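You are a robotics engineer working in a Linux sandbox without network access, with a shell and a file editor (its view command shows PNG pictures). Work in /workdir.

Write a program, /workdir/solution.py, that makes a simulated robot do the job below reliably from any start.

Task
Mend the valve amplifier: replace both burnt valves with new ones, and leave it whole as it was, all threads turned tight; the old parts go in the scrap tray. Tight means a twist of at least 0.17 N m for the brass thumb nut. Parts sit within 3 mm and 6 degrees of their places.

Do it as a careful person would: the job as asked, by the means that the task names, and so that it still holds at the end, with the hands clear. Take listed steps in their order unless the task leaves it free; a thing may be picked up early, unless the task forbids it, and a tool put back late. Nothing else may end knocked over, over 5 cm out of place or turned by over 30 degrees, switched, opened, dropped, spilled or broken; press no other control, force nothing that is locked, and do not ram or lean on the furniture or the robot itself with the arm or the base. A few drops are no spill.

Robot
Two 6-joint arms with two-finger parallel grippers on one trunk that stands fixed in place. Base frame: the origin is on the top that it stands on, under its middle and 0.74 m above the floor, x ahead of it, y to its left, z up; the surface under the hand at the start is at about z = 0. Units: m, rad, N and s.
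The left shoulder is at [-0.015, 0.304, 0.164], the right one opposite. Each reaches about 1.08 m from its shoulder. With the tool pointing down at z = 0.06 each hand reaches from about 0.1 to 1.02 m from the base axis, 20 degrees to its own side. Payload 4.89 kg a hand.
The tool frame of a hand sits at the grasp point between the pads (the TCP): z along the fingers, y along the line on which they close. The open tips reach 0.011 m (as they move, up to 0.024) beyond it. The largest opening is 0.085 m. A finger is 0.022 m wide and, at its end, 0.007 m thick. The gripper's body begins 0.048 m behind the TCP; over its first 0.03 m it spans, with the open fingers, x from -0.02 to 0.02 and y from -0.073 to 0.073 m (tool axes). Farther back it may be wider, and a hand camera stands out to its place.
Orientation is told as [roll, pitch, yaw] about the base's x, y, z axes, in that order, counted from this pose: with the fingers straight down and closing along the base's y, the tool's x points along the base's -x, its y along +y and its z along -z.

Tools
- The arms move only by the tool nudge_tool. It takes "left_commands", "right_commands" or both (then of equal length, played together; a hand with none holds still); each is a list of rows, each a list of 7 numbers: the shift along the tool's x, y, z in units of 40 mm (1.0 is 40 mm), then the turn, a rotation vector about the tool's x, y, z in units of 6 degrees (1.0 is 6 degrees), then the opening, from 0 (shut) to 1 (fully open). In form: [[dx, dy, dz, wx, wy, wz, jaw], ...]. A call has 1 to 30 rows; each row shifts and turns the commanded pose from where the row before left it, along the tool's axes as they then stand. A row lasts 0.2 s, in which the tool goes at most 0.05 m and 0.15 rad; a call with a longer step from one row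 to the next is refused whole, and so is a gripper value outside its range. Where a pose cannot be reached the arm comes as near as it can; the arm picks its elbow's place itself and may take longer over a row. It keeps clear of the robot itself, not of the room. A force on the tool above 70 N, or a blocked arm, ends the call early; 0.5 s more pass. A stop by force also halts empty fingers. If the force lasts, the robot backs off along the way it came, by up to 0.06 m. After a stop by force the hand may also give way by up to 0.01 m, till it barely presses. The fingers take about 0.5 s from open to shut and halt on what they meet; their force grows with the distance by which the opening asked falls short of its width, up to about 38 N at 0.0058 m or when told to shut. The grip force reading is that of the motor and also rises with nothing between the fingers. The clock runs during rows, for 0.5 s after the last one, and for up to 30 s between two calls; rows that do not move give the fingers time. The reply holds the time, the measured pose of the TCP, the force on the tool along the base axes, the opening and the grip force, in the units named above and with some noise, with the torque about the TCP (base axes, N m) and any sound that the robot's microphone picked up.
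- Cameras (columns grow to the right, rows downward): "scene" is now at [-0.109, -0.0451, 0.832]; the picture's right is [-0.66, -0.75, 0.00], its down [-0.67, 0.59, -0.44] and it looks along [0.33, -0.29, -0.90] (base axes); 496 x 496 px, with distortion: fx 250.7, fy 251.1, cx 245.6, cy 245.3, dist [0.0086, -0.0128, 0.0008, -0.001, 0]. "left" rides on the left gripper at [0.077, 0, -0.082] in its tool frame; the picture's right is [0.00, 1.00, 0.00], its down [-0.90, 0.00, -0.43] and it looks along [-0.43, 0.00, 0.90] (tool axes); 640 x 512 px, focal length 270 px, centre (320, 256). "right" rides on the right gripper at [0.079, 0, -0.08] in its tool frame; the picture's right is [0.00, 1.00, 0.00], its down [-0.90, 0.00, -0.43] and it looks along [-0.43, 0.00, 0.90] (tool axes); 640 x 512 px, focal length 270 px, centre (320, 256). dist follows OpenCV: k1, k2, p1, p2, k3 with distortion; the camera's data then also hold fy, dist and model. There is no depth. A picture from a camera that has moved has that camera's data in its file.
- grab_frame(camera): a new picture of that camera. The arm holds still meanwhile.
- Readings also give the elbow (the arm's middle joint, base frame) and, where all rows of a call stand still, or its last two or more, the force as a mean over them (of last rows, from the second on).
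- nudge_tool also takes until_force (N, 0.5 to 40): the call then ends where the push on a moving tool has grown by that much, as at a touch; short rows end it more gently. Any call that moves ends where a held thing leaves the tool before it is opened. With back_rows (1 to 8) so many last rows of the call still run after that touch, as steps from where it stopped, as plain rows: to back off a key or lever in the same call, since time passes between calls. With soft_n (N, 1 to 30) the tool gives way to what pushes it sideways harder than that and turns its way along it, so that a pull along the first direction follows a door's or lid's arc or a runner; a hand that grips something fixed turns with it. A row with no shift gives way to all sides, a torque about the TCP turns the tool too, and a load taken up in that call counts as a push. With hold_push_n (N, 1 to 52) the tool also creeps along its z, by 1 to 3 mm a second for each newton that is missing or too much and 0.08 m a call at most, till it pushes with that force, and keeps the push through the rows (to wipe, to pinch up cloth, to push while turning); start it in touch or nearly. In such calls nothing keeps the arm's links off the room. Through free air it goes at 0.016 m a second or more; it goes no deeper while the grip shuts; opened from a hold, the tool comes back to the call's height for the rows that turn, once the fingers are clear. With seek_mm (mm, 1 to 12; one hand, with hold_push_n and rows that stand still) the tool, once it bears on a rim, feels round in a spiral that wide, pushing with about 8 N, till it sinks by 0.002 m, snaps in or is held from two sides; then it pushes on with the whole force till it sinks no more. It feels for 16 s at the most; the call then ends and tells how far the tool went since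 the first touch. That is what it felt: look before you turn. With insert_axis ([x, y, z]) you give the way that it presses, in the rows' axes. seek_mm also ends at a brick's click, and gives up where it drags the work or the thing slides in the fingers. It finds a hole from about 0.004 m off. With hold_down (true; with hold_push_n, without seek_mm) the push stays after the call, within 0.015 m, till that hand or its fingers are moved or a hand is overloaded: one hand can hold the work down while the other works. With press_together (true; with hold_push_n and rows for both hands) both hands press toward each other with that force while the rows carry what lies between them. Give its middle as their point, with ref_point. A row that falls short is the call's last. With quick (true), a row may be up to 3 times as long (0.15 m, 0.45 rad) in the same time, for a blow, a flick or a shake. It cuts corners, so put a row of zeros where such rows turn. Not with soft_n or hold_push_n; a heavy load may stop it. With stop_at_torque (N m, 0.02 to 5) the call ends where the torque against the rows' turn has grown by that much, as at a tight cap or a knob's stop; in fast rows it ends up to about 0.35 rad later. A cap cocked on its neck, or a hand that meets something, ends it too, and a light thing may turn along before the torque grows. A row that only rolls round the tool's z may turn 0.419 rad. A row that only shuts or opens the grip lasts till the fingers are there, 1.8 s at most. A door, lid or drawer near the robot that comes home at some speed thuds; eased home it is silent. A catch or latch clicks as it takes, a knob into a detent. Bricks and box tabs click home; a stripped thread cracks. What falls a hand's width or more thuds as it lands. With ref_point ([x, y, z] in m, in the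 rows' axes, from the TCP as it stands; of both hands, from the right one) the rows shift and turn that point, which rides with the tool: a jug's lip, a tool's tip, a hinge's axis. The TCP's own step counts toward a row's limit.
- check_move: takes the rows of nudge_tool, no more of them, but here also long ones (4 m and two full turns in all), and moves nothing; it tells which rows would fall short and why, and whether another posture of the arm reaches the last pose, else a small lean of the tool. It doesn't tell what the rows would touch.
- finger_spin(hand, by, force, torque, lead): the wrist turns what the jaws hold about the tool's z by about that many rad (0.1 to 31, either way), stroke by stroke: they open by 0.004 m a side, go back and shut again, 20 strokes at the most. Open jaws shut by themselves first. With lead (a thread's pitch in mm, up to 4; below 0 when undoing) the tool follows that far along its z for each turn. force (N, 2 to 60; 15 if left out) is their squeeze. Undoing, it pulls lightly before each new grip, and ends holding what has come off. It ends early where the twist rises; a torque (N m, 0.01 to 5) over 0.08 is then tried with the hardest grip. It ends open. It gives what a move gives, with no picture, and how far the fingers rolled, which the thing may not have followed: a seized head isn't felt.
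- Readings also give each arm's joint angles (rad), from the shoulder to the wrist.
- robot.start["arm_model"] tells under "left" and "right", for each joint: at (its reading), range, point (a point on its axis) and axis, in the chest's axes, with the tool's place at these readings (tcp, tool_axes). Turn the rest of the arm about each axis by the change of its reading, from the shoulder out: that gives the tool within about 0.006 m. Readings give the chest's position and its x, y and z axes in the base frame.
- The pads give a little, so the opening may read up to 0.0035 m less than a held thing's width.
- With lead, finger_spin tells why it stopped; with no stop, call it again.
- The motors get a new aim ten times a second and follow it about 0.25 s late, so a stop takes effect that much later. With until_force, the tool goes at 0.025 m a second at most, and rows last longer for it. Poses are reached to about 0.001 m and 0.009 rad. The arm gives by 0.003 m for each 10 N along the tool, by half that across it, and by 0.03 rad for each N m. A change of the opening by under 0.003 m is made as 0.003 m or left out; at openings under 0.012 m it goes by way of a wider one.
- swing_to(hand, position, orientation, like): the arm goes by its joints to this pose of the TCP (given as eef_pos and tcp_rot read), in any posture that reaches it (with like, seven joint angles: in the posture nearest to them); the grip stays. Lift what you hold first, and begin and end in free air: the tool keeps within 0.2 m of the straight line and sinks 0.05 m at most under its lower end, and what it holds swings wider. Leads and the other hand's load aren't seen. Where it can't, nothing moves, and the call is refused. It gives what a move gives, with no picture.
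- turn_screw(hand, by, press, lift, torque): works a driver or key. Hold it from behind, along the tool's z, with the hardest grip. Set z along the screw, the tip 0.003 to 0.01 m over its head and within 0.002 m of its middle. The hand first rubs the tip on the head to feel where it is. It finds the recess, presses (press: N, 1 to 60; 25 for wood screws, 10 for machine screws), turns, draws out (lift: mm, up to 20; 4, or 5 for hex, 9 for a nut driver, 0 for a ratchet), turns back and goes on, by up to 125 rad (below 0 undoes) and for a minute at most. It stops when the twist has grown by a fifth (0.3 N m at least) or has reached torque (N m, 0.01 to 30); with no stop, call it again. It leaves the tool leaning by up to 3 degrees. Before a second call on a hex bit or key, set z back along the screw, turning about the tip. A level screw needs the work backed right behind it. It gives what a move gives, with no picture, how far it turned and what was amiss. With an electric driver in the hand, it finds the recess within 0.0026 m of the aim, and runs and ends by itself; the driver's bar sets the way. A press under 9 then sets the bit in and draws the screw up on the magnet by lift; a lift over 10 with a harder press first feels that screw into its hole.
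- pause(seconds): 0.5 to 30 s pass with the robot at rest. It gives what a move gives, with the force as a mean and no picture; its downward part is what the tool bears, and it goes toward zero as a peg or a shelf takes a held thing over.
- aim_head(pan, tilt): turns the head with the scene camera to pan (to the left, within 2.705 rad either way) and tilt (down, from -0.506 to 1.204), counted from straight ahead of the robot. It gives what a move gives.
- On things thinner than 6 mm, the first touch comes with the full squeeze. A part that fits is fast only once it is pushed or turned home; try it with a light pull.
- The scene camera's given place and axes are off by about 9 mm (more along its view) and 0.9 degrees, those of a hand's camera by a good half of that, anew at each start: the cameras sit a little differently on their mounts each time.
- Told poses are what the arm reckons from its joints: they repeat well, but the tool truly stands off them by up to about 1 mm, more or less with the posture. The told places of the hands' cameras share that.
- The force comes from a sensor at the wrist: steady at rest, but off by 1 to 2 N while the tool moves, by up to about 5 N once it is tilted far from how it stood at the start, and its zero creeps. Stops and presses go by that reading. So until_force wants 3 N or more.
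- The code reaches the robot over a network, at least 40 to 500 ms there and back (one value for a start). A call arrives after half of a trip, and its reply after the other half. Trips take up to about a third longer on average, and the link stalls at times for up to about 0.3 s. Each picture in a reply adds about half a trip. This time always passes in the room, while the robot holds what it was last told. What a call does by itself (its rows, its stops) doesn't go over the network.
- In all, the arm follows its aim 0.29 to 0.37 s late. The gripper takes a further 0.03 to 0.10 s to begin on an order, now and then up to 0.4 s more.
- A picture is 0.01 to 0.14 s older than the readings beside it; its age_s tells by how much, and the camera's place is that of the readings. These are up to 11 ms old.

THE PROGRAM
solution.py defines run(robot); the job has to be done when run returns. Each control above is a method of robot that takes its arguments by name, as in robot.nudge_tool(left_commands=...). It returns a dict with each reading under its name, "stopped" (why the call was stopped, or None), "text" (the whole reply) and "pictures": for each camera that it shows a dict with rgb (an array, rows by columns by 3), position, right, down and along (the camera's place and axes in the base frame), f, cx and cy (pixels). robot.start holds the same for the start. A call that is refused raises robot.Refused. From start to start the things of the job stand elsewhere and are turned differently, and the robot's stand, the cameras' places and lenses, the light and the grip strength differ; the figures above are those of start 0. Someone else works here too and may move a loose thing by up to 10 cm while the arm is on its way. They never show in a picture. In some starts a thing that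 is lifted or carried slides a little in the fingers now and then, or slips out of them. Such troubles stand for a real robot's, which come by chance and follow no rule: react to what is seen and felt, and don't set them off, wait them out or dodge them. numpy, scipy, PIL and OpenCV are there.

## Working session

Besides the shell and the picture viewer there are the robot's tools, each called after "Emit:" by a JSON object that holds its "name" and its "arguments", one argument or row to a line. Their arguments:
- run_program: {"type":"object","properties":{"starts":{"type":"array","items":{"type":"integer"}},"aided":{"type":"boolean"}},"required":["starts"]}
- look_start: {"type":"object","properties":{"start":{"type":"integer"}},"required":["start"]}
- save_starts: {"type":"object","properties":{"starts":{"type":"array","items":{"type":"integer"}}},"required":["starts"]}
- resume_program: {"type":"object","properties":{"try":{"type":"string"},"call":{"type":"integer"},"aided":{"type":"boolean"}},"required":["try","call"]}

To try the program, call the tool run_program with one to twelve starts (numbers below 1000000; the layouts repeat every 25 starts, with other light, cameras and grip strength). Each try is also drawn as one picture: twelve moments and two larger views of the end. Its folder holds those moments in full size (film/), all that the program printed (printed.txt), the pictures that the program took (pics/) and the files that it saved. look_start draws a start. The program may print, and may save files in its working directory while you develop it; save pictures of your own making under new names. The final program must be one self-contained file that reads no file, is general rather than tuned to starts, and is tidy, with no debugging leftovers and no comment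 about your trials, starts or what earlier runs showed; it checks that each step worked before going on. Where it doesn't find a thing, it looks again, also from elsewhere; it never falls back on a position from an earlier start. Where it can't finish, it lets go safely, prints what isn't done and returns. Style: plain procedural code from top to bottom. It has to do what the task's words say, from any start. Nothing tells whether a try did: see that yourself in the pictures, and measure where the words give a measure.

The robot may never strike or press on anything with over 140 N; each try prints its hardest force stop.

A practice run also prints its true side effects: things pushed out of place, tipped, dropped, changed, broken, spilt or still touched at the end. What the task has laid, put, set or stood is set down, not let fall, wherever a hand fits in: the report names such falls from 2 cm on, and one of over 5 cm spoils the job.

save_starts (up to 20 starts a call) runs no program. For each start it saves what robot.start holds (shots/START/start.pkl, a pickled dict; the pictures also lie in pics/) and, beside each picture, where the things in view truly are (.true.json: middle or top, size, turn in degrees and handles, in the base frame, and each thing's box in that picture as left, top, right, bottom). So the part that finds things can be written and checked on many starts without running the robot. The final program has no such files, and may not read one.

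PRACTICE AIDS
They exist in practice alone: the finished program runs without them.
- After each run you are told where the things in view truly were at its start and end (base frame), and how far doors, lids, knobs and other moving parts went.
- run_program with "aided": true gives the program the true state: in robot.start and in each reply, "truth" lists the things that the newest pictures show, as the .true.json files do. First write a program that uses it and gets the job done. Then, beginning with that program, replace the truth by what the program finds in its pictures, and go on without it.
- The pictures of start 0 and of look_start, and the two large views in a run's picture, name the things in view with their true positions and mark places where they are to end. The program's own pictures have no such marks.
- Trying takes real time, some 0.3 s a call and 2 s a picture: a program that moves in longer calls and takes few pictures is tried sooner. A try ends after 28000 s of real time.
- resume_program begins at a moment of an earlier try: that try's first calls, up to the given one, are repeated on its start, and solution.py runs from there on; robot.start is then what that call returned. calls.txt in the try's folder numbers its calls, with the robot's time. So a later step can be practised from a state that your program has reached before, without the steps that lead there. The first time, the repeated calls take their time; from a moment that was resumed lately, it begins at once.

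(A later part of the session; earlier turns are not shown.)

```bash
cd /workdir && cat src/a_head.py src/b_arm.py src/c_move.py
```

```text
"""Mend the valve amplifier: open it, swap the two burnt valves for new ones and close it again.

The right arm does the job; the left one only holds a new valve while the right one changes its
grip. Places are 4 x 4 frames in the base frame. Things are found by colour, then measured by fitting
their edges in the hand camera's pictures. Every move through the air is checked against a model of
the arm and the bench.
"""
from itertools import islice, product

import cv2
import numpy as np
from scipy.spatial.transform import Rotation

UP = np.array([0.0, 0.0, 1.0])
STATE = {}          # the robot, its last reply, the commanded pose, the camera's correction
THINGS = {}         # name -> (frame, boxes): what the arm has to keep clear of
MOUNTED = {}        # name -> frame on the amplifier, for the parts that sit on it


class Trouble(Exception):
    """A step did not work out."""


# ---------------------------------------------------------------- frames

def frame(position=(0, 0, 0), turn=(0, 0, 0)):
    """A frame from a position and a rotation vector or matrix."""
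    result = np.eye(4)
    turn = np.asarray(turn, float)
    result[:3, :3] = turn if turn.ndim == 2 else cv2.Rodrigues(turn)[0]
    result[:3, 3] = position
    return result


def flat(x, y, z=0.0, yaw=0.0):
    return frame((x, y, z), (0, 0, yaw))


def shifted(place, by):
    return frame(by) @ place


def backed(tool, by):
    return tool @ frame((0, 0, -by))


def rolled(place, by):
    return place @ frame(turn=(0, 0, by))


def inverse(place):
    return frame(-place[:3, :3].T @ place[:3, 3], place[:3, :3].T)


def apply(place, points):
    return np.asarray(points, float) @ place[:3, :3].T + place[:3, 3]


def turn_of(place):
    return Rotation.from_matrix(place[:3, :3]).as_rotvec()


def yaw_of(place):
    return np.arctan2(place[1, 0], place[0, 0])


def apart(a, b):
    """Distance and angle between two frames."""
    cosine = (np.sum(a[:3, :3] * b[:3, :3]) - 1) / 2
    return np.linalg.norm(a[:3, 3] - b[:3, 3]), np.arccos(np.clip(cosine, -1, 1))


def between(a, b, share):
    turn = frame(turn=turn_of(inverse(a) @ b) * share)
    return frame(a[:3, 3] + (b[:3, 3] - a[:3, 3]) * share, (a @ turn)[:3, :3])


def wrapped(angle, period=2 * np.pi):
    return (angle + period / 2) % period - period / 2


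def box(x0, x1, y0, y1, z0, z1):
    return np.array([[x0, y0, z0], [x1, y1, z1]], float)


def corners(bounds):
    return np.array([[x, y, z] for x in bounds[:, 0] for y in bounds[:, 1] for z in bounds[:, 2]])


DOWN = frame(turn=(0, np.pi, 0))        # fingers straight down, closing along y


def from_above(x, y, z, yaw=0.0, lean=0.0):
    """A tool frame whose camera looks toward yaw; with lean > 0 the fingers point that way too."""
    return flat(x, y, z, yaw) @ DOWN @ frame(turn=(0, -lean, 0))


# ---------------------------------------------------------------- the arm's geometry

JOINT_LOW = np.array([-2.9, -1.6, 0.15, -1.1, 0.3, -2.98])
JOINT_HIGH = np.array([2.9, 1.9, 2.8, 4.7, 2.84, 2.98])
FOOT = np.array([0.06, -0.42])          # the right arm's first axis
SHOULDER_SWEEP = 0.224                  # how far its shoulder swings out, at the height of the cage
OWN_MARGIN = 0.01                       # how far the robot keeps its fingers from its arm
SPIN_RADIUS = 0.195                     # nearer to the first axis than this, the shoulder is in the way of rolling fingers
HOVER = 0.065                           # how far from a thing the hand stops to look at it
CLUTTER_HEIGHT = 0.035
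ARM_GIVE = 0.008                        # how far the hand lags when it drags the amplifier
CAMERA_MOUNT = rolled(frame((0.077, 0, -0.0814), (0, -np.radians(25.5), 0)), np.pi / 2)
TRUNK = (np.eye(4), [box(-0.13, 0.055, -0.05, 0.05, 0, 0.19), box(-0.02, 0.14, 0.34, 0.5, 0, 0.24)])
NECK = (frame((0, 0, 0.164), (0, -0.246, 0)), [box(-0.022, 0.022, -0.022, 0.022, 0, 0.7), box(-0.08, 0.1, -0.09, 0.09, 0.58, 0.8)])
HAND_BOXES = [box(-0.043, 0.043, -0.043, 0.043, -0.17, -0.072), box(0.03, 0.105, -0.035, 0.035, -0.137, -0.073),
              box(-0.02, 0.02, -0.066, 0.066, -0.08, -0.025), box(-0.012, 0.012, -0.034, 0.034, -0.025, 0.023)]


def skeleton(joints, side=1):
    """The tool frames, and the points and axes of the links, for rows of joint angles."""
    q = np.atleast_2d(joints)[:, :, None]
    heading, zero = side * q[:, 0], 0 * q[:, 0]
    ahead = np.hstack([np.cos(heading), np.sin(heading), zero])
    aside = side * np.hstack([-np.sin(heading), np.cos(heading), zero])
    bend = q[:, 1] + q[:, 2]
    pitch = bend - q[:, 3]
    base = zero + [FOOT[0], side * FOOT[1], 0.164]
    elbow = base + 0.425 * (np.sin(q[:, 1]) * ahead + np.cos(q[:, 1]) * UP)
    wrist = elbow + 0.392 * (np.sin(bend) * ahead + np.cos(bend) * UP)
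    onward = np.cos(pitch) * ahead - np.sin(pitch) * UP
    centre = wrist + 0.134 * aside + 0.1 * onward
    z = aside * np.cos(q[:, 4]) - (np.sin(pitch) * ahead + np.cos(pitch) * UP) * np.sin(q[:, 4])
    x = -onward * np.cos(q[:, 5]) - side * np.cross(z, onward) * np.sin(q[:, 5])
    tools = np.tile(np.eye(4), (len(q), 1, 1))
    tools[:, :3] = np.stack([x, np.cross(z, x), z, centre + 0.242 * z], axis=2)
    return tools, base, elbow, wrist, centre, aside, onward


def joints_for(tool):
    """The right arm's joint angles for a tool frame, or None where it is out of reach."""
    x, z = tool[:3, 0], tool[:3, 2]
    centre = tool[:3, 3] - 0.242 * z - [*FOOT, 0.164]
    radius = np.hypot(centre[0], centre[1])
    if radius < 0.15:
        return None
    heading = np.arctan2(centre[1], centre[0]) - np.arcsin(0.134 / radius)
    ahead = np.array([np.cos(heading), np.sin(heading), 0])
    pitch = np.arctan2(-z @ ahead, -z[2])
    onward = np.cos(pitch) * ahead - np.sin(pitch) * UP
    out, high = (centre - 0.1 * onward) @ ahead, centre[2] - 0.1 * onward[2]
    cosine = (out ** 2 + high ** 2 - 0.425 ** 2 - 0.392 ** 2) / (2 * 0.425 * 0.392)
    if abs(cosine) > 1:
        return None
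    elbow = np.arccos(cosine)
    shoulder = np.arctan2(out, high) - np.arctan2(0.392 * np.sin(elbow), 0.425 + 0.392 * cosine)
    swing = np.arccos(np.clip(z[1] * ahead[0] - z[0] * ahead[1], -1, 1))
    roll = np.arctan2(-np.cross(z, onward) @ x, -onward @ x)
    joints = np.array([heading, shoulder, elbow, shoulder + elbow - pitch, swing, roll])
    return joints if np.all(joints > JOINT_LOW) and np.all(joints < JOINT_HIGH) else None


def tip_reach(gap):
    """How far the finger tips stand beyond the TCP."""
    return np.sqrt(0.0572 ** 2 - (gap / 2 - 0.005) ** 2) - 0.0335


def finger_parts(gap):
    """One finger as straight pieces: (y, z) at both ends, half width along x, half thickness."""
    y, tip = gap / 2, tip_reach(gap)
    knuckle = (y + 0.0255, tip - 0.051)
    crank = (0.055 + gap / 12, -0.063 - gap * 0.28)
    return [((y + 0.004, tip - 0.004), (y + 0.004, tip - 0.036), 0.011, 0.004),
            ((y + 0.007, tip - 0.026), (y + 0.012, tip - 0.045), 0.013, 0.007),
            ((y + 0.012, tip - 0.042), knuckle, 0.014, 0.007),
            (knuckle, crank, 0.014, 0.008),
            ((y + 0.008, tip - 0.046), (0.013, -0.077), 0.02, 0.007)]


def hand_balls(gap):
    """The gripper and its camera as balls (x, y, z, radius) in the tool frame."""
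    balls = [(0, 0, z, 0.043) for z in (-0.135, -0.115, -0.095)]
    balls += [(0, y, -0.07, 0.023) for y in (-0.02, 0, 0.02)]
    balls += [(x, y, z, 0.022) for x, z in ((0.05, -0.115), (0.083, -0.095)) for y in (-0.012, 0.012)]
    for start, end, width, radius in finger_parts(gap):
        for y, z in np.linspace(start, end, 5):
            balls += [(x, side * y, z, radius) for x in (radius - width, 0, width - radius) for side in (-1, 1)]
    return np.array(balls)


def balls_of(boxes):
    """Fill boxes with balls."""
    balls = []
    for low, high in boxes:
        radius = min(np.min(high - low) / 2, 0.014)
        axes = [np.linspace(a + radius, b - radius, int(np.ceil((b - a - 2 * radius) / 0.016)) + 1)
                for a, b in zip(low, high)]
        balls += [(x, y, z, radius) for x in axes[0] for y in axes[1] for z in axes[2]]
    return np.array(balls)


def arm_balls(joints):
    """The tool frames, and the links as balls: centres, radii and the number of their link."""
    tools, base, elbow, wrist, centre, aside, onward = skeleton(joints)
    z = tools[:, :3, 2]
    ahead = np.cross(aside, UP)
    links = [(base - 0.13 * UP, base + 0.02 * UP, 0.066, 4),
             (base + 0.05 * aside, base + 0.145 * aside, 0.075, 5),
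             (base + 0.138 * aside, elbow + 0.138 * aside, 0.062, 14),
             (elbow + 0.02 * aside, elbow + 0.155 * aside, 0.07, 4),
             (elbow + 0.007 * aside, wrist + 0.007 * aside, 0.047, 13),
             (wrist - 0.025 * aside, wrist + 0.134 * aside, 0.05, 6),
             (centre - 0.125 * onward, centre, 0.05, 5),
             (centre - 0.025 * z, centre + 0.085 * z, 0.047, 5)]
    rim = base + 0.186 * aside
    links += [(rim + 0.046 * spoke, rim - 0.046 * spoke, 0.03, 2)
              for spoke in (ahead, UP, 0.707 * (ahead + UP), 0.707 * (ahead - UP))]
    links += [(base + 0.138 * aside, base + 0.138 * aside, 0.086, 1)]
    centres = np.concatenate([np.linspace(a, b, count, axis=1) for a, b, _, count in links], axis=1)
    counts = [link[3] for link in links]
    numbers = [*range(8), 1, 1, 1, 1, 1]
    return tools, centres, np.repeat([link[2] for link in links], counts), np.repeat(numbers, counts)


def box_distance(points, place, boxes):
    """Distance from each point to the nearest of a thing's boxes (below 0 inside)."""
    local = apply(inverse(place), points)
    nearest = np.inf
    for low, high in boxes:
        out = np.maximum(low - local, local - high)
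        nearest = np.minimum(nearest, np.linalg.norm(np.maximum(out, 0), axis=-1) + np.minimum(out.max(-1), 0))
    return nearest


def room_distance(points, skip=()):
    """Distance from each point to the known things and to the odds and ends on the bench."""
    nearest = np.hypot(bench_distance("clutter", points), np.maximum(points[..., 2] - CLUTTER_HEIGHT, 0))
    for name, (place, boxes) in THINGS.items():
        if name not in skip:
            nearest = np.minimum(nearest, box_distance(points, place, boxes))
    return nearest


def clearance(joints, gap, load=None, skip=(), low=False):
    """The least room that arm, hand and load have, for each row of joint angles.

    The hand and its load may touch the things named in skip; with low, also the bench. On the way
    (not low) the shoulder's room counts threefold: it follows the first joint alone and cannot stray.
    """
    tools, arm, radii, link = arm_balls(joints)
    hand = hand_balls(gap) if load is None else np.vstack([hand_balls(gap), load])
    held = hand[:, :3] @ tools[:, :3, :3].transpose(0, 2, 1) + tools[:, None, :3, 3]
    room = [(room_distance(arm[:, link == 1]) - radii[link == 1]) * (1 if low else 3),
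            np.minimum(room_distance(arm[:, link > 1]), arm[:, link > 1, 2] - 0.01) - radii[link > 1],
            room_distance(held, skip) - hand[:, 3]]
    bulky = slice(0, 10) if low else slice(None)
    room.append(held[:, bulky, 2] - hand[bulky, 3])
    every = np.r_[0:10, 10:len(hand):5]
    for mine, my_radii, others in ((held[:, every], hand[every, 3] + OWN_MARGIN * (every >= 10), (link < 3) | (link == 4)),
                                   (arm[:, link > 4], radii[link > 4], link < 3)):
        spans = np.linalg.norm(mine[:, :, None] - arm[:, None, others], axis=3) - radii[others]
        room.append(spans.min(2) - my_radii)
    return np.min([part.min(1) for part in room], axis=0)


def joint_steps(a, b, step=0.035):
    weights = np.array([1, 1, 1, 0.5, 0.5, 0.3])
    return np.linspace(a, b, int(np.max(np.abs(b - a) * weights) / step) + 2)


def find_path(start, goal, gap, load=None):
    """Joint waypoints from start to goal that keep clear of everything, or None."""
    ends = clearance(np.array([start, goal]), gap, load)

    def free(a, b):
        steps = joint_steps(a, b)
        wanted = np.full(len(steps), 0.015)
        for end, room in zip((start, goal), ends):
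            wanted = np.minimum(wanted, room - 0.002 + 0.02 * np.abs(steps - end).max(1))
        return all(np.all(clearance(steps[part], gap, load) >= wanted[part])
                   for part in (slice(None, None, 6), slice(None)))

    def raised(joints, height):
        tool = skeleton(joints)[0][0]
        return joints_for(shifted(tool, UP * max(height - tool[2, 3], 0)))

    if free(start, goal):
        return [start, goal]
    for height in (0.14, 0.2, 0.26, 0.32, 0.38, 0.44):
        path = [start, raised(start, height), raised(goal, height), goal]
        if all(q is not None for q in path) and all(free(a, b) for a, b in zip(path, path[1:])):
            return path
    random = np.random.default_rng(0)
    trees = [[[start]], [[goal]]]
    for count in range(240):
        grown, other = trees[count % 2], trees[1 - count % 2]
        near = (start, goal)[random.integers(2)]
        level = random.uniform() < 0.7 and max(abs(q[4] - np.pi / 2) for q in (start, goal)) < 0.05
        via = near + random.normal(size=6) * [0.4, 0.35, 0.4, 0.4, 0.3, 0.9]
        if level:
            via[3:5] = via[1] + via[2] - (near[1] + near[2] - near[3]), near[4]
        via = np.clip(via, JOINT_LOW, JOINT_HIGH)
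        if skeleton(via)[0][0, 2, 2] > -0.45 or clearance(via, gap, load)[0] < 0.015:
            continue
        stems = [min(tree, key=lambda path: np.abs(path[-1] - via).sum()) for tree in (grown, other)]
        if free(stems[0][-1], via):
            grown.append(stems[0] + [via])
            if free(via, stems[1][-1]):
                path = grown[-1] + stems[1][::-1]
                return path[::-1] if count % 2 else path
    return None


# ---------------------------------------------------------------- moving

def measured(hand="right"):
    reply = STATE["reply"]
    turn = Rotation.from_euler("xyz", reply[hand + "_tcp_rot"]).as_matrix()
    return frame(reply[hand + "_eef_pos"], turn) @ DOWN


def reading(name):
    return np.array(STATE["reply"]["right_" + name])


def rows_through(start, poses, gap):
    rows = []
    for pose in poses:
        step = inverse(start) @ pose
        rows.append([*(step[:3, 3] / 0.04), *(turn_of(step) / np.radians(6)), gap / 0.085])
        start = pose
    return np.array(rows).tolist()


def play(poses, gap=None, **options):
    """Take the right hand through these frames; returns why it stopped early, or None."""
    if gap is not None:
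        STATE["gap"] = gap
    for first in range(0, len(poses), 30):
        part = poses[first:first + 30]
        reply = STATE["robot"].nudge_tool(right_commands=rows_through(STATE["tool"], part, STATE["gap"]), **options)
        STATE["reply"] = reply
        stopped = reply["stopped"] or ("out of reach" if "out of reach" in reply["text"] else None)
        if stopped or "hold_push_n" in options:
            STATE["tool"] = measured()
            return stopped
        pressed = np.linalg.norm(reading("contact_force")) > 7
        STATE["tool"] = between(part[-1], measured(), 0 if pressed else 0.5)
    return None


def line_to(goal, step=0.03, start=None):
    start = STATE["tool"] if start is None else start
    distance, angle = apart(start, goal)
    count = int(max(distance / step, angle / 0.12)) + 1
    return [between(start, goal, (i + 1) / count) for i in range(count)]


def slide(goal, step=0.03, gap=None, **options):
    """Move in a straight line."""
    return play(line_to(goal, step), gap, **options)


def rise(height, step=0.03, **options):
    return slide(shifted(STATE["tool"], UP * height), step, **options)


def settle(goal):
    """Bring the tool to a frame close by, as exactly as it goes."""
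    for _ in range(5):
        stopped = slide(goal, 0.005, until_force=6)
        STATE["tool"] = measured()
        distance, angle = apart(STATE["tool"], goal)
        if stopped or distance < 0.0007 and angle < 0.007:
            return


def reach_in(goal):
    """Move the open fingers along their length to a frame; False where something is in their way."""
    slide(backed(goal, apart(STATE["tool"], goal)[0] - 0.005))
    slide(goal, 0.005, until_force=6)
    return apart(measured(), goal)[0] < 0.005


def set_jaws(gap):
    play([STATE["tool"]], gap)
    return float(reading("finger_gap"))


def frames_along(path, side=1):
    """Tool frames along joint waypoints, spaced to fit into rows."""
    fine = skeleton(np.vstack([joint_steps(a, b, 0.005) for a, b in zip(path, path[1:])]), side)[0]
    poses = [fine[0]]
    for pose in fine[1:-1]:
        distance, angle = apart(poses[-1], pose)
        if distance > 0.03 or angle > 0.11:
            poses.append(pose)
    return poses[1:] + [fine[-1]]


def load_balls():
    return None if STATE["held"] is None else STATE["held"]["balls"]


def robot_agrees(poses, gap):
    """Whether the robot itself finds these frames in reach."""
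    rows = rows_through(STATE["tool"], poses[::-(len(poses) // 30 + 1)][::-1], gap)
    return "fall short" not in STATE["robot"].check_move(right_commands=rows)["text"]


def travel(goal, gap=None):
    """Go to a tool frame through free air. False, with nothing moved, where there is no way."""
    joints = joints_for(goal)
    gap = STATE["gap"] if gap is None else gap
    width = max(gap, float(reading("finger_gap")))
    if joints is None or clearance(joints, width, load_balls())[0] < 0.002:
        return False
    start = joints_for(STATE["tool"])
    start = np.delete(reading("joint angles"), 2) if start is None else start
    path = find_path(start, joints, width, load_balls())
    if path is None or not robot_agrees(frames_along(path), gap):
        return False
    stopped = play(frames_along(path), gap)
    if stopped or apart(measured(), goal)[0] > 0.012:
        raise Trouble(f"a move through the air fell short ({stopped})")
    return True


def room_at(tool, gap, skip=(), load=None):
    """The least room that the hand has in coming to a frame along its fingers and leaving it upward."""
    joints = [joints_for(pose) for pose in (tool, backed(tool, HOVER / 2), backed(tool, HOVER), shifted(tool, UP * HOVER))]
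    if any(q is None for q in joints) or np.ptp(joints, axis=0).max() > 1.2:
        return -1.0
    return clearance(np.array(joints), gap, load, skip, low=True).min()


def play_left(poses, gap):
    """Take the left hand through these frames, and note the room that its arm then takes."""
    for first in range(0, len(poses), 30):
        rows = rows_through(measured("left"), poses[first:first + 30], gap)
        STATE["reply"] = STATE["robot"].nudge_tool(left_commands=rows)
        if STATE["reply"]["stopped"]:
            break
    _, centres, radii, link = arm_balls(np.delete(STATE["reply"]["left_joint angles"], 2))
    low, high = [centres[0] * [1, -1, 1] + side * radii[:, None] for side in (-1, 1)]
    THINGS["left arm"] = (np.eye(4), [np.array([low[link == i].min(0), high[link == i].max(0)]) for i in range(1, 8)])
    THINGS["left hand"] = (measured("left"), HAND_BOXES)
    if STATE["reply"]["stopped"] or apart(measured("left"), poses[-1])[0] > 0.01:
        raise Trouble(f"the left arm fell short ({STATE['reply']['stopped']})")


def slide_left(goal, gap):
    play_left(line_to(goal, 0.02, measured("left")), gap)


def swing_left(joints, gap):
    play_left(frames_along([np.delete(STATE["reply"]["left_joint angles"], 2), np.array(joints)], -1), gap)
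```

```bash
cd /workdir && cat src/f_find.py src/g_hand.py
```

```text
# ---------------------------------------------------------------- finding the things

def look():
    play([STATE["tool"]] * 2)
    return view_of(STATE["robot"].grab_frame(camera="right")["pictures"]["right"], True)


def shows(tool, point, others):
    """Whether the camera would see a point from this tool frame."""
    joints, camera = joints_for(tool), tool @ CAMERA_MOUNT
    x, y, depth = apply(inverse(camera), point)
    if joints is None or abs(x) > 0.8 * depth or not -0.7 * depth < y < 0.15 * depth:
        return False
    _, centres, radii, link = arm_balls(joints)
    sight = np.linspace(camera[:3, 3], point, 20)
    blocked = np.linalg.norm(sight[:, None] - centres[0, link < 5], axis=2) < radii[link < 5] + 0.01
    return not blocked.any() and not any(behind(sight[0], sight[-1:], *thing)[0] for thing in others)


def views_of(point, height, others=()):
    """Look at a point from one side after another, from about this height above it."""
    bearing = np.arctan2(*(point[:2] - FOOT)[::-1])
    for yaw in bearing + np.array([0, -1.4, 1.4, -2.6, 2.6]):
        for out, up, lean in ((0, 0, 0), (0.06, 0, 0), (0, 0.06, 0), (0.11, 0.06, 0), (-0.06, 0.06, 0), (0, 0, -0.4), (0, 0, 0.4)):
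            x, y, z = point + [out * np.cos(bearing), out * np.sin(bearing), 0]
            tool = backed(from_above(x, y, z, yaw, lean), height + up) @ frame((-0.02, 0, 0))
            if shows(tool, point, others) and travel(tool):
                yield look()
                break


def matches(name, view, around, spread, wanted=3):
    """Where a picture shows something like this thing near a frame and at its height, as (likeness, frame)."""
    kind = kind_of(name)
    ground = around @ inverse(kind["rest"])
    x, y, z = ground[:3, 3]
    yaws = yaw_of(ground) + np.arange(-kind["period"] / 2, kind["period"] / 2 + 1e-3, 0.17)
    view, area = without(view, model_of(name)["others"], z), (x - spread, x + spread, y - spread, y + spread)
    patterns = [np.add(pattern, (0, 0, z, 0, 0, 0)) for pattern in kind["patterns"]]
    found = [match for pattern in patterns for match in search(view, pattern, area, kind["step"], yaws, wanted)]
    return [(score, shifted(place, UP * z) @ kind["rest"])
            for score, place in sorted(found, key=lambda match: -match[0]) if score > kind["least"]]


def measure(name, view, *places, freedom=None):
    """Fit a thing's edges near the best of these frames, favouring the first. Where they are found, its place is noted."""
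    kind, model = kind_of(name), model_of(name)
    freedom = np.array(freedom or kind["freedom"])
    scans = [(*scan(view, model, place, 1.8 * freedom), place) for place in places]
    fits = [(score, *fit([view], model, place, freedom, change))
            for score, change, place in sorted(scans, key=lambda item: -item[0])[:3]]
    _, place, share = max(fits, key=lambda item: item[0] + item[2] + 0.12 * (apart(item[1], places[0])[1] < 1))
    if share > kind["share"]:
        put(name, place)
    return share > kind["share"]


def locate(name, view, spread=0.02):
    """Find a thing in a picture, at or near its last place."""
    places = [place for _, place in matches(name, view, place_of(name), spread)]
    if kind_of(name) is VALVE:
        places += [place @ END_FOR_END for place in places]
    return measure(name, view, place_of(name), *places)


def views_around_thing(name):
    """Pictures of the place of a thing and of more and more around it, each with how far around."""
    point = middle_of(name)
    for height, spread in ((0.2, 0.13), (0.3, 0.16), (0.4, 0.3)):
        yield from ((view, spread) for view in views_of(point, height))


def find(name):
    """Look for a thing that may have been moved."""
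    if not any(locate(name, view, spread) for view, spread in views_around_thing(name)):
        raise Trouble(f"the {name} is not to be found")


def floor_under(name):
    """The height of what is under the middle of a thing: cage, deck, tray or bench."""
    x, y, _ = apply(inverse(place_of("amplifier")), middle_of(name))
    if "cage" in MOUNTED and abs(x) < 0.095 and abs(y) < 0.027:
        return 0.159
    if abs(x) < 0.12 and -0.05 < y < 0.12:
        return DECK
    return 0.004 if is_in_tray(name) else 0


def find_fallen(name):
    """Look for a thing that has slipped out: back on its seat, on the bench, on the amplifier or in the tray."""
    fallen, seat = place_of(name), STATE["taken from"][1]
    for view, spread in views_around_thing(name):
        locate("amplifier", view)
        if seat is not None and measure(name, view, place_of("amplifier") @ seat, freedom=(0.001, 0.001, 0.002, 0, 0, 0)):
            MOUNTED[name] = seat
            return put(name, place_of("amplifier") @ seat)
        for level in (0, DECK, 0.159, 0.004):
            put(name, shifted(fallen, UP * level))
            if locate(name, view, spread) and floor_under(name) == level:
                return
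    put(name, fallen)
    raise Trouble(f"the {name} has fallen and is not to be found")


def approach(name, go):
    """Go toward a thing by calling go, and look at it; where it is not there any more, find it and go again.

    Returns what go returned, and the picture.
    """
    seen_elsewhere = False
    for _ in range(6):
        before = place_of(name)
        result = go()
        view = look()
        in_place = locate(name, view) or seen_elsewhere
        if not in_place:
            find(name)
        distance, angle = apart(before, place_of(name))
        same = distance < 0.007 and (angle < 0.1 or kind_of(name) is NUT)
        if in_place and same:
            return result, view
        seen_elsewhere = same
    raise Trouble(f"the {name} does not stay where it is seen")


def measure_held(view):
    """See how the thing in the hand really sits."""
    name, grip = holding(), STATE["held"]["grip"]
    play = kind_of(name)["play"]
    model, place = {**model_of(name), "pivot": inverse(grip) @ frame((0, 0, 0.012))}, view["tool"] @ grip
    _, change = scan(view, model, place, (0.007, 0, 0.009, 0, 3.3 * play[4], 0))
    place, share = fit([view], model, place, play, change)
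    if share > 0.5:
        hold(name, inverse(view["tool"]) @ place)


def measure_pins(place, view):
    """The frame of a valve whose pins face the camera, with x and y along their square; None if they are not seen."""
    busy = cv2.GaussianBlur(cv2.morphologyEx(view["rgb"][..., 1], cv2.MORPH_GRADIENT, np.ones((5, 5))), (0, 0), 2)
    shifts = np.linspace(-0.005, 0.005, 15)
    places = [place @ flat(x, y, 0, roll) for x, y, roll in product(shifts, shifts, np.radians(np.arange(-45, 45, 4)))]
    scores = sample(busy, project(view, np.array([apply(place, PINS) for place in places]))).prod(1)
    model = {"edges": lambda eye: PIN_EDGES, "boxes": [], "others": [], "pivot": np.eye(4)}
    place, share = fit([view], model, places[scores.argmax()], (0.001, 0.001, 0.003, 0.05, 0.05, 0.05), reaches=(5, 4, 3, 3, 2, 2))
    return place if share > 0.6 else None


def views_around():
    """Pictures from the start, then from higher up and from the head, without swinging the shoulder."""
    robot = STATE["robot"]
    yield STATE["first view"]
    heading = reading("joint angles")[0]
    for out, yaw in ((0.3, 0), (0.3, -1.3), (0.3, 1.3), (0.42, 0), (0.2, 0)):
        x, y, _ = apply(flat(*FOOT, 0, heading), (out, 0.134, 0))
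        if travel(from_above(x, y, 0.46, yaw)):
            yield look()
    for pan in (-0.4, -1.0):
        STATE["reply"] = robot.aim_head(pan=pan, tilt=1.05)
        yield view_of(robot.grab_frame(camera="scene")["pictures"]["scene"], False)


def without_amplifier(view):
    return without(view, [THINGS[name] for name in ("amplifier", *MOUNTED)])


def calibrate(place):
    """Measure the closed amplifier from all sides, and with it how the camera sits on the hand."""
    MOUNTED.update(SEATS)
    put("amplifier", place)
    model = {**model_of("amplifier"), "edges": lambda eye: CLOSED_EDGES, "others": []}
    facing = yaw_of(place) + np.pi / 2
    high = [(0.05, 0.44, yaw, 0) for yaw in (0, 1.4, -1.4)]
    low = [(0.025, z, facing + turn, ahead) for turn, z, ahead in
           ((0, 0.25, 0.05), (1.57, 0.28, 0.05), (-1.57, 0.28, 0.05), (2.6, 0.25, 0), (-2.6, 0.25, 0))]
    views, STATE["fix"] = [], np.eye(4)
    for stations, least in ((high, 0.45), (low, 0.65)):
        for back, z, yaw, ahead in stations:
            x, y, _ = apply(place, (0, back, 0))
            if travel(from_above(x + ahead * np.cos(yaw), y + ahead * np.sin(yaw), z, yaw)):
                views.append(look())
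        place, share = fit(views, model, place, (0.02, 0.02, 0, 0, 0, 0.1),
                           reaches=(14, 12, 10, 8, 6, 4, 3, 2, 2), calibrate=True)
        put("amplifier", place)
        if share < least:
            return False
    STATE["bench views"] = [without_amplifier(view) for view in views[:3]]
    return True


def find_amplifier():
    for _ in range(3):
        best = (0, None)
        for view in views_around():
            found = search(view, CLOSED_PATTERN, (0.1, 0.44, -0.9, 0.1), 0.012, np.radians(np.arange(-180, 180, 10)))
            best = max([best, *found], key=lambda match: match[0])
            if best[0] > 0.72:
                break
        if best[1] is not None and calibrate(best[1]):
            return
        STATE["first view"] = look()
    raise Trouble("the amplifier is not to be found")


def survey(side):
    """Look over the bench beside the amplifier (left 1, right -1), and note what lies and stands there."""
    y = place_of("amplifier")[1, 3]
    views = list(islice(views_of(np.array([0.28, y + side * 0.24, 0]), 0.42), 2))
    STATE["bench views"] += [without_amplifier(view) for view in views]
    views = STATE["bench views"][:3] + views
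    fronts = [match for view in views for match in search(view, LEAFLET_PATTERN, (0.4, 0.6, y - 0.2, y + 0.2), 0.006, [0.0])]
    score, front = max(fronts, key=lambda match: match[0], default=(0, None))
    if score > 0.7:
        put_leaflet(front[0, 3] - 0.002)
    for name in ("tray", "holder"):
        around = flat(0.28, y + side * 0.24)
        found = [(*match, view) for view in views if name not in THINGS for match in matches(name, view, around, 0.22, 1)]
        any(measure(name, view, place) for _, place, view in sorted(found, key=lambda match: -match[0]))
    map_bench(STATE["bench views"])
    return views


def find_spares(views):
    """Look closely at whatever may be a new valve in these pictures, till both are known."""
    around = flat(0.28, place_of("amplifier")[1, 3] - 0.17) @ VALVE["rest"]
    found = [match for view in views for match in matches("spare", view, around, 0.24, 4)]
    tried = [place_of(name) for name in SPARES if name in THINGS]
    for _, place in sorted(found, key=lambda match: -match[0]):
        missing = [name for name in SPARES if name not in THINGS]
        middle = apply(place, (0, 0, 0.045))
        if not missing or any(np.linalg.norm(apply(other, (0, 0, 0.045)) - middle) < 0.025 for other in tried):
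            continue
        tried.append(place)
        put(missing[0], place)
        if not any(locate(missing[0], view, 0.03) for view in islice(views_of(middle, 0.13, model_of(missing[0])["others"]), 2)):
            del THINGS[missing[0]]
    map_bench(STATE["bench views"])


# ---------------------------------------------------------------- handling

def has_slipped():
    return reading("finger_gap") < kind_of(holding())["width"] - 0.006


def check_hold():
    if has_slipped():
        raise Trouble(f"the {holding()} has slipped out of the fingers")


def wrist_turn(tool):
    joints = joints_for(tool)
    return np.pi if joints is None else abs(joints[5])


def lying_grip(along, lean, side, turn, offset=0.0, skew=0.0):
    """A grip across a lying valve. A skew one turns the valve as the jaws close."""
    depth = (0.0123 - 0.011 * abs(np.sin(lean)) - 0.027 * abs(side)) / np.cos(lean)
    point = inverse(VALVE["rest"]) @ frame((along - 0.041, 0, 0.0148))
    hand = backed(frame(turn=(0, lean, 0)) @ from_above(0, 0, 0, turn), 0.0236 - depth)
    width = 0.032 if along < 0.045 else 0.0285
    return {"tool": point @ flat(0, offset, 0, skew) @ frame(turn=(side, 0, 0)) @ hand, "held": inverse(point @ hand),
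            "gap": (width + 0.022 * abs(np.sin(skew))) / np.cos(skew) + 0.011,
            "handy": along > 0.05 and lean > -0.1 and not skew}


def standing_grip(name, turn, lean=0.0, along=0.0):
    """A grip from above. It is a handy one if it is upright and in the middle, and has room at the thing's seat."""
    kind = kind_of(name)
    tool = backed(from_above(along, 0, kind["grip"] - 0.0235 + 0.009 * abs(lean), turn, lean), 0.0235)
    handy = not lean and not along
    if handy and name in ("bar", "cage"):
        handy = room_at(place_of("amplifier") @ SEATS[name] @ tool, 0.045, [name, *MOUNTED]) > -0.001
    return {"tool": tool, "held": inverse(tool), "gap": kind["width"] + 0.016, "handy": handy}


def handy_valve_grips(offsets=(0,), places=(0.058,)):
    return [lying_grip(along, lean, side, turn, offset) for offset, side, along, lean, turn in
            product(offsets, (0, 0.22, -0.22), places, (0.15, 0, 0.35, 0.55), (0, np.pi))]


def grips_for(name):
    """The ways to take a thing, in the order of liking, each with the tool's frame in the thing's."""
    if is_lying(name):
        handy = handy_valve_grips((0, 0.0035, -0.0035), (0.058, 0.052, 0.064))
        return handy + [lying_grip(along, lean, side, turn, 0, skew) for skew, side, along, lean, turn in
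                        product((0, 0.4, -0.4, 0.7, -0.7), (0, 0.22, -0.22), (0.042, 0.058, 0.022),
                                (0, -0.3, 0.3, -0.55, 0.55, -0.8, 0.8), (0, np.pi))]
    turns = {"nut": np.arange(6) * np.pi / 6, "valve": (-FLATS, FLATS)}.get(name.split()[0], [0])
    turns = sorted([turn + half for turn in turns for half in (0, np.pi)],
                   key=lambda turn: wrist_turn(place_of(name) @ standing_grip(name, turn)["tool"]))
    leans = (0,) if name in MOUNTED else (0, 0.3, -0.3, 0.55, -0.55, 0.75, -0.75)
    places = (0, 0.03, -0.03, 0.06, -0.06) if name == "bar" and name not in MOUNTED else (0,)
    grips = [standing_grip(name, turn, lean, along) for lean, along, turn in product(leans, places, turns)]
    return sorted(grips, key=lambda grip: not grip["handy"])


def was_blocked(tool):
    """Whether something has twice been in the way of the fingers at about this frame."""
    return sum(apart(tool, other)[0] < 0.018 and abs(tool[:3, 1] @ other[:3, 1]) > 0.95 for other in STATE["blocked"]) > 1


def usable_grips(name):
    """The grips that leave the hand room, then those that are tight."""
    tight = []
    for grip in grips_for(name):
        tool = place_of(name) @ grip["tool"]
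        room = -1 if was_blocked(tool) else room_at(tool, grip["gap"], (name,))
        if room > (0.003 if is_lying(name) else 0.001):
            yield grip
        elif room > -0.002:
            tight.append((room, grip))
    yield from (grip for _, grip in sorted(tight, key=lambda item: -item[0]))


def some_of(options):
    """The first few options, then ever fewer of the later ones."""
    return (option for i, option in enumerate(islice(options, 130)) if i < 4 or i & (i - 1) == 0 or i % 24 == 12)


def hover_at(name):
    """Bring the open hand near a thing; returns the grip that it is set for."""
    for grip in some_of(usable_grips(name)):
        if travel(backed(place_of(name) @ grip["tool"], HOVER), grip["gap"]):
            return grip
    raise Trouble(f"the hand cannot get at the {name}")


def close_in(name):
    """Put the open fingers round a thing, after a last look at where it is now. Returns the grip."""
    for _ in range(5):
        grip, view = approach("amplifier" if name in MOUNTED else name, lambda: hover_at(name))
        if "holder" in THINGS and box_distance(middle_of(name), *THINGS["holder"]) < 0.1:
            locate("holder", view)
        goal = place_of(name) @ grip["tool"]
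        if room_at(goal, grip["gap"], (name,)) > -0.002:
            if reach_in(goal):
                short = apply(inverse(measured()), goal[:3, 3])[2]
                return {**grip, "held": shifted(grip["held"], (0, 0, short))}
            slide(backed(goal, HOVER))
            STATE["blocked"].append(goal)
    STATE["blocked"] = STATE["blocked"][-1:]
    raise Trouble(f"the fingers did not get round the {name}")


def take(name, height):
    """Grip a thing and lift it by this height, unless the hand has it already."""
    if holding() == name:
        return
    grip = close_in(name)
    width = set_jaws(0)
    if abs(width - kind_of(name)["width"] - 0.001) > 0.0055:
        set_jaws(grip["gap"])
        slide(backed(STATE["tool"], HOVER))
        raise Trouble(f"the jaws did not close on the {name}")
    if is_lying(name) and grip["handy"] and width > VALVE["width"] + 0.0012:
        grip = {"held": grip["held"] @ END_FOR_END, "handy": False}      # too wide for the glass: this is the base
    if name not in MOUNTED:
        note_vacated(*THINGS[name])
    hold(name, grip["held"])
    STATE["handy"], STATE["blocked"] = grip["handy"], []
    rise(0.02, 0.003)
    check_hold()
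    rise(height - 0.02, 0.012)
    check_hold()


def tool_for(place):
    """The tool frame that brings the held thing to this frame."""
    return place @ inverse(STATE["held"]["grip"])


def carry(place):
    """Take the held thing to a frame through free air; False where there is no way."""
    done = travel(tool_for(place))
    check_hold()
    return done


def height_over(place):
    return measured()[2, 3] - tool_for(place)[2, 3]


def lower(place, first=0.0):
    """Bring the held thing straight down on a frame, slowly from the height of its first touch on.

    Returns how far above that frame it has come to rest.
    """
    if height_over(place) < first + 0.008 or not rise(first + 0.006 - height_over(place), 0.005, until_force=6):
        rise(-0.012 - height_over(place), 0.001, until_force=4)
    check_hold()
    return height_over(place)


def release(place):
    """Let go of the held thing, which stays at this frame, and draw the hand back."""
    name, STATE["held"] = holding(), None
    put(name, place)
    set_jaws(kind_of(name)["width"] + 0.016)
    slide(backed(STATE["tool"], HOVER), 0.012)


def free_spots(name):
    """Frames on the bare bench where a part is out of the way of the work, best first."""
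    kind = kind_of(name)
    extent = apply(kind["rest"], np.vstack([corners(bounds) for bounds in kind["boxes"]]))
    low, high = extent.min(0), extent.max(0)
    tall = high[2] > 0.05
    room, slack = STATE["unsure"].copy(), np.full(GRID.shape[:2], 0.1)
    for other, (place, boxes) in THINGS.items():
        away = box_distance(GRID + 0.01 * UP, place, boxes)
        room = np.minimum(room, away)
        if other in SPARES or other == "tray" and tall:
            slack = np.minimum(slack, away)
    if tall:
        room = np.minimum(room, np.linalg.norm(GRID[..., :2] - FOOT, axis=2) - SHOULDER_SWEEP + 0.01)
    x, y = place_of("amplifier")[:2, 3]
    spots = np.array(list(product(np.arange(0.06, 0.46, 0.01), y + np.arange(-0.4, 0.45, 0.01), np.arange(24) * np.pi / 12)))
    outline = np.array([a + 1j * b for a in np.linspace(low[0], high[0], 12) for b in (low[1], 0, high[1])] + [0.02j, -0.02j])
    points = spots[:, :1] + 1j * spots[:, 1:2] + np.exp(1j * spots[:, 2:]) * outline
    cells = (np.dstack([points.real, points.imag]) - GRID[0, 0, :2]) / 0.004
    room, slack = [sample(np.float32(field), cells).min(1) for field in (room, slack)]
    worth = 2 * np.minimum(room, 0.03) + slack - 0.08 * np.hypot(spots[:, 0] - x, spots[:, 1] - y)
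    order = [i for i in np.argsort(-worth) if room[i] > 0.006]
    return [flat(*spots[i, :2], 0, spots[i, 2]) @ kind["rest"] for i in order[::len(order) // 3000 + 1]]


def set_aside(name, height):
    """Take a part and set it down on the bench, where the hand can take it up again in a handy way."""
    take(name, height)
    THINGS.pop("room for the " + name, None)
    again = handy_valve_grips() if kind_of(name) is VALVE else [standing_grip(name, turn) for turn in (0, np.pi)]
    again = [grip["tool"] for grip in again if grip["handy"]] or [inverse(STATE["held"]["grip"])]
    spots = (spot for spot in free_spots(name) if room_at(tool_for(spot), 0.045, load=load_balls()) > 0.005
             and any(room_at(spot @ tool, 0.045) > 0.007 for tool in again))
    spot = next((spot for spot in some_of(spots) if carry(shifted(spot, 0.04 * UP))), None)
    if spot is None:
        raise Trouble(f"there is no room to set the {name} down")
    measure_held(look())
    if not -0.01 < lower(spot) < 0.008:
        THINGS[f"something {len(THINGS)}"] = (spot, kind_of(name)["boxes"])
        rise(HOVER)
        raise Trouble(f"the bench is not bare where the {name} was to go")
    release(spot)


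def bring_over(seat, height):
    if not carry(shifted(place_of("amplifier") @ seat, UP * height)):
        raise Trouble(f"the {holding()} cannot be brought to the amplifier")


def line_up(seat, height):
    """Bring the held thing to this height over a frame on the amplifier, and look at both."""
    measure_held(approach("amplifier", lambda: bring_over(seat, height))[1])
    check_hold()


def seat_on(seat, clear, first, deep):
    """Lower the held thing over its studs, from the height clear on, till it is less than deep above its seat.

    first is the height at which it meets the studs. Where it catches there, the hand feels for the way.
    """
    line_up(seat, clear)
    settle(tool_for(shifted(place_of("amplifier") @ seat, UP * clear)))
    for turn in (0, 0, 0.012, -0.012, 0.024, -0.024, 0):
        rise(first + 0.007 - height_over(place_of("amplifier") @ seat), 0.005, until_force=8)
        view = look()
        check_hold()
        measure("amplifier", view, place_of("amplifier"))
        measure_held(view)
        place = place_of("amplifier") @ rolled(seat, turn)
        settle(tool_for(shifted(place, UP * (first + 0.006))))
        if lower(place, first) < deep:
            return
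        felt = play([STATE["tool"]] * 2, hold_push_n=8, seek_mm=4)
        check_hold()
        if "sank" in (felt or "") and height_over(place) < deep + 0.002:
            return
        rise(0.003)
    rise(clear - first, 0.008)
    raise Trouble(f"the {holding()} does not go into its place")


def mount(name, seat):
    release(place_of("amplifier") @ seat)
    MOUNTED[name] = seat
```

Emit:
{"name": "run_program", "arguments": {
  "starts": [25,32,36,42,34,38],
  "aided": true
}}

```text
start 25: the program ran to its end; ended at 1563 s after 491 calls; force stops 0; side effects: none; picture: runs/028_start25/film.png
truly, at the start (base frame, m): valve amplifier middle [0.262, -0.31, 0.086], turned -73.0 degrees; valve cage middle [0.235, -0.319, 0.117], turned -73.0 degrees; valve middle [0.228, -0.527, 0.015], turned -108.0 degrees; valve middle [0.287, -0.648, 0.015], turned 41.0 degrees; brass thumb nut middle [0.212, -0.244, 0.165], turned -73.0 degrees; brass thumb nut middle [0.258, -0.393, 0.165], turned -73.0 degrees; burnt valve middle [0.248, -0.361, 0.099], turned -73.0 degrees; scrap tray top [0.182, -0.069, 0.004], turned -84.0 degrees; amplifier leaflet middle [0.535, -0.325, 0.233], turned -90.0 degrees
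truly, at the end (base frame, m): valve amplifier middle [0.265, -0.311, 0.086], turned -71.0 degrees; valve cage middle [0.238, -0.32, 0.117], turned -71.0 degrees; valve middle [0.224, -0.278, 0.099], turned 109.0 degrees; brass thumb nut middle [0.213, -0.246, 0.165], turned -62.0 degrees; brass thumb nut middle [0.263, -0.394, 0.165], turned -122.0 degrees; burnt valve middle [0.222, -0.063, 0.019], turned -7.0 degrees; burnt valve middle [0.152, -0.075, 0.019], turned -46.0 degrees; scrap tray top [0.182, -0.069, 0.004], turned -84.0 degrees; amplifier leaflet middle [0.535, -0.325, 0.233], turned -90.0 degrees; scrap tray middle [0.182, -0.069, 0.016], turned -84.0 degrees
The amplifier is mended.

start 32: the program ran to its end; ended at 1416 s after 436 calls; force stops 0; side effects: none; picture: runs/028_start32/film.png
truly, at the start (base frame, m): valve amplifier middle [0.232, -0.177, 0.086], turned -78.0 degrees; valve cage middle [0.205, -0.183, 0.117], turned -78.0 degrees; valve middle [0.362, -0.352, 0.015], turned 81.0 degrees; valve middle [0.205, -0.183, 0.099], turned -78.0 degrees; valve middle [0.188, -0.408, 0.015], turned 1.0 degrees; brass thumb nut middle [0.189, -0.107, 0.165], turned -78.0 degrees; brass thumb nut middle [0.221, -0.259, 0.165], turned -78.0 degrees; burnt valve middle [0.196, -0.14, 0.099], turned -78.0 degrees; burnt valve middle [0.214, -0.226, 0.099], turned -78.0 degrees; scrap tray top [0.238, 0.095, 0.004], turned -85.0 degrees; amplifier leaflet middle [0.585, -0.175, 0.233], turned -90.0 degrees; scrap tray middle [0.238, 0.095, 0.016], turned -85.0 degrees; valve holder middle [0.276, -0.446, 0.011], turned -85.0 degrees
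truly, at the end (base frame, m): valve amplifier middle [0.232, -0.177, 0.086], turned -78.0 degrees; valve cage middle [0.206, -0.184, 0.117], turned -78.0 degrees; valve middle [0.195, -0.14, 0.099], turned -78.0 degrees; valve middle [0.204, -0.183, 0.099], turned -78.0 degrees; valve middle [0.213, -0.226, 0.099], turned -78.0 degrees; brass thumb nut middle [0.188, -0.107, 0.165], turned 109.0 degrees; brass thumb nut middle [0.221, -0.26, 0.165], turned 82.0 degrees; burnt valve middle [0.275, 0.103, 0.019], turned -3.0 degrees; burnt valve middle [0.216, 0.081, 0.019], turned -41.0 degrees; scrap tray top [0.238, 0.094, 0.004], turned -85.0 degrees; amplifier leaflet middle [0.585, -0.175, 0.233], turned -90.0 degrees
plug_in: the spare 1 has slipped out of the fingers
The amplifier is mended.

start 36: the program ran to its end; ended at 2018 s after 606 calls; force stops 0; side effects: none; picture: runs/028_start36/film.png
truly, at the start (base frame, m): valve amplifier middle [0.305, -0.354, 0.086], turned -42.0 degrees; valve cage middle [0.286, -0.375, 0.117], turned -42.0 degrees; valve middle [0.27, -0.536, 0.015], turned 92.0 degrees; valve middle [0.178, -0.678, 0.015], turned 155.0 degrees; brass thumb nut middle [0.228, -0.323, 0.165], turned -42.0 degrees; brass thumb nut middle [0.344, -0.427, 0.165], turned -42.0 degrees; scrap tray top [0.28, -0.117, 0.004], turned -103.0 degrees; amplifier leaflet middle [0.585, -0.375, 0.233], turned -90.0 degrees; tape machine knob middle [0.421, -0.015, 0.009], turned -90.0 degrees; empty gold reel middle [0.468, 0.098, 0.013], turned -90.0 degrees; reel platter middle [0.361, 0.015, 0.006], turned -90.0 degrees; reel nut middle [0.361, 0.085, 0.007], turned -90.0 degrees; tape machine leaflet middle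 [0.648, 0.36, 0.218], turned -90.0 degrees; guide roller middle [0.361, 0.15, 0.009], turned -90.0 degrees; tape machine knob middle [0.301, 0.015, 0.009], turned -90.0 degrees
truly, at the end (base frame, m): valve amplifier middle [0.306, -0.352, 0.086], turned -40.0 degrees; valve cage middle [0.287, -0.372, 0.117], turned -40.0 degrees; brass thumb nut middle [0.228, -0.324, 0.165], turned -57.0 degrees; brass thumb nut middle [0.347, -0.424, 0.165], turned -105.0 degrees; burnt valve middle [0.234, -0.113, 0.019], turned 5.0 degrees; burnt valve middle [0.304, -0.133, 0.019], turned -26.0 degrees; scrap tray top [0.28, -0.118, 0.004], turned -103.0 degrees; amplifier leaflet middle [0.585, -0.375, 0.233], turned -90.0 degrees; scrap tray middle [0.28, -0.118, 0.016], turned -103.0 degrees
tighten_nut: the jaws did not close on the nut 1
tighten_nut: the hand cannot get at the nut 1
tighten_nut: the hand cannot get at the nut 1
The amplifier is mended.

start 42: the program ran to its end; ended at 1492 s after 434 calls; force stops 0; side effects: none; picture: runs/028_start42/film.png
truly, at the start (base frame, m): valve amplifier middle [0.301, -0.172, 0.086], turned -105.0 degrees; valve cage middle [0.274, -0.165, 0.117], turned -105.0 degrees; valve middle [0.438, -0.38, 0.015], turned 165.0 degrees; valve middle [0.274, -0.165, 0.099], turned -105.0 degrees; brass thumb nut middle [0.294, -0.09, 0.165], turned -105.0 degrees; brass thumb nut middle [0.254, -0.24, 0.165], turned -105.0 degrees; burnt valve middle [0.286, -0.122, 0.099], turned -105.0 degrees; burnt valve middle [0.263, -0.207, 0.099], turned -105.0 degrees; scrap tray top [0.309, 0.068, 0.004], turned -103.0 degrees; amplifier leaflet middle [0.585, -0.175, 0.233], turned -90.0 degrees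; white synth lead middle [0.439, -0.565, 0.002]; blue synth lead middle [0.439, -0.645, 0.002]; green synth lead middle [0.439, -0.725, 0.002]
truly, at the end (base frame, m): valve amplifier middle [0.3, -0.172, 0.086], turned -105.0 degrees; valve cage middle [0.273, -0.165, 0.117], turned -104.0 degrees; valve middle [0.262, -0.208, 0.099], turned -15.0 degrees; valve middle [0.273, -0.165, 0.099], turned -105.0 degrees; valve middle [0.284, -0.123, 0.099], turned -15.0 degrees; brass thumb nut middle [0.293, -0.09, 0.165], turned 135.0 degrees; brass thumb nut middle [0.253, -0.241, 0.165], turned -128.0 degrees; burnt valve middle [0.264, 0.066, 0.019], turned -173.0 degrees; burnt valve middle [0.337, 0.051, 0.019], turned -10.0 degrees; scrap tray top [0.309, 0.067, 0.004], turned -102.0 degrees; amplifier leaflet middle [0.585, -0.175, 0.233], turned -90.0 degrees; valve holder middle [0.339, -0.432, 0.011], turned -86.0 degrees
The amplifier is mended.

start 34: the program ran to its end; ended at 1500 s after 450 calls; force stops 0; side effects: none; picture: runs/028_start34/film.png
truly, at the start (base frame, m): valve amplifier middle [0.222, -0.21, 0.086], turned -105.0 degrees; valve cage middle [0.195, -0.203, 0.117], turned -105.0 degrees; valve middle [0.42, -0.343, 0.015], turned 77.0 degrees; valve middle [0.423, -0.285, 0.015], turned 58.0 degrees; brass thumb nut middle [0.216, -0.127, 0.165], turned -105.0 degrees; brass thumb nut middle [0.174, -0.278, 0.165], turned -105.0 degrees; burnt valve middle [0.207, -0.16, 0.099], turned -105.0 degrees; scrap tray top [0.393, 0.058, 0.004], turned -115.0 degrees; amplifier leaflet middle [0.585, -0.175, 0.233], turned -90.0 degrees; valve holder middle [0.296, -0.43, 0.011], turned -90.0 degrees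; scrap tray middle [0.393, 0.058, 0.016], turned -115.0 degrees; white mini plug middle [0.321, -0.545, 0.006], turned 90.0 degrees
truly, at the end (base frame, m): valve amplifier middle [0.22, -0.212, 0.086], turned -106.0 degrees; valve cage middle [0.192, -0.203, 0.117], turned -106.0 degrees; valve middle [0.181, -0.247, 0.099], turned -106.0 degrees; valve middle [0.193, -0.204, 0.099], turned -106.0 degrees; valve middle [0.205, -0.162, 0.099], turned -106.0 degrees; brass thumb nut middle [0.214, -0.129, 0.165], turned -153.0 degrees; brass thumb nut middle [0.172, -0.279, 0.165], turned -66.0 degrees; burnt valve middle [0.361, 0.062, 0.019], turned -2.0 degrees; burnt valve middle [0.431, 0.037, 0.019], turned 7.0 degrees; scrap tray top [0.393, 0.058, 0.004], turned -114.0 degrees; amplifier leaflet middle [0.585, -0.175, 0.233], turned -90.0 degrees; scrap tray middle [0.393, 0.058, 0.016], turned -114.0 degrees
The amplifier is mended.

start 38: the program ran to its end; ended at 30 s after 25 calls; force stops 0; side effects: none; picture: runs/028_start38/film.png
truly, at the start (base frame, m): valve amplifier middle [0.274, -0.357, 0.086], turned -68.0 degrees; valve cage middle [0.248, -0.368, 0.117], turned -68.0 degrees; valve middle [0.369, -0.622, 0.015], turned 113.0 degrees; valve middle [0.116, -0.606, 0.015], turned -147.0 degrees; brass thumb nut middle [0.218, -0.296, 0.165], turned -68.0 degrees; brass thumb nut middle [0.277, -0.44, 0.165], turned -68.0 degrees; scrap tray top [0.159, -0.083, 0.004], turned -82.0 degrees; amplifier leaflet middle [0.535, -0.325, 0.233], turned -90.0 degrees; tape machine knob middle [0.371, 0.035, 0.009], turned -90.0 degrees; empty gold reel middle [0.418, 0.148, 0.013], turned -90.0 degrees
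truly, at the end (base frame, m): valve amplifier middle [0.274, -0.357, 0.086], turned -68.0 degrees; valve cage middle [0.248, -0.368, 0.117], turned -68.0 degrees; valve middle [0.369, -0.622, 0.015], turned 113.0 degrees; valve middle [0.116, -0.606, 0.015], turned -147.0 degrees; brass thumb nut middle [0.218, -0.296, 0.165], turned -68.0 degrees; brass thumb nut middle [0.277, -0.44, 0.165], turned -68.0 degrees; scrap tray top [0.159, -0.083, 0.004], turned -82.0 degrees; amplifier leaflet middle [0.535, -0.325, 0.233], turned -90.0 degrees
find_amplifier: the amplifier is not to be found
find_amplifier: the amplifier is not to be found
find_amplifier: the amplifier is not to be found
find_amplifier: the amplifier is not to be found
Stopped: find_amplifier failed again and again. Not done: get ready, open amplifier, swap valves, close amplifier, slide amplifier back, draw hand back
```

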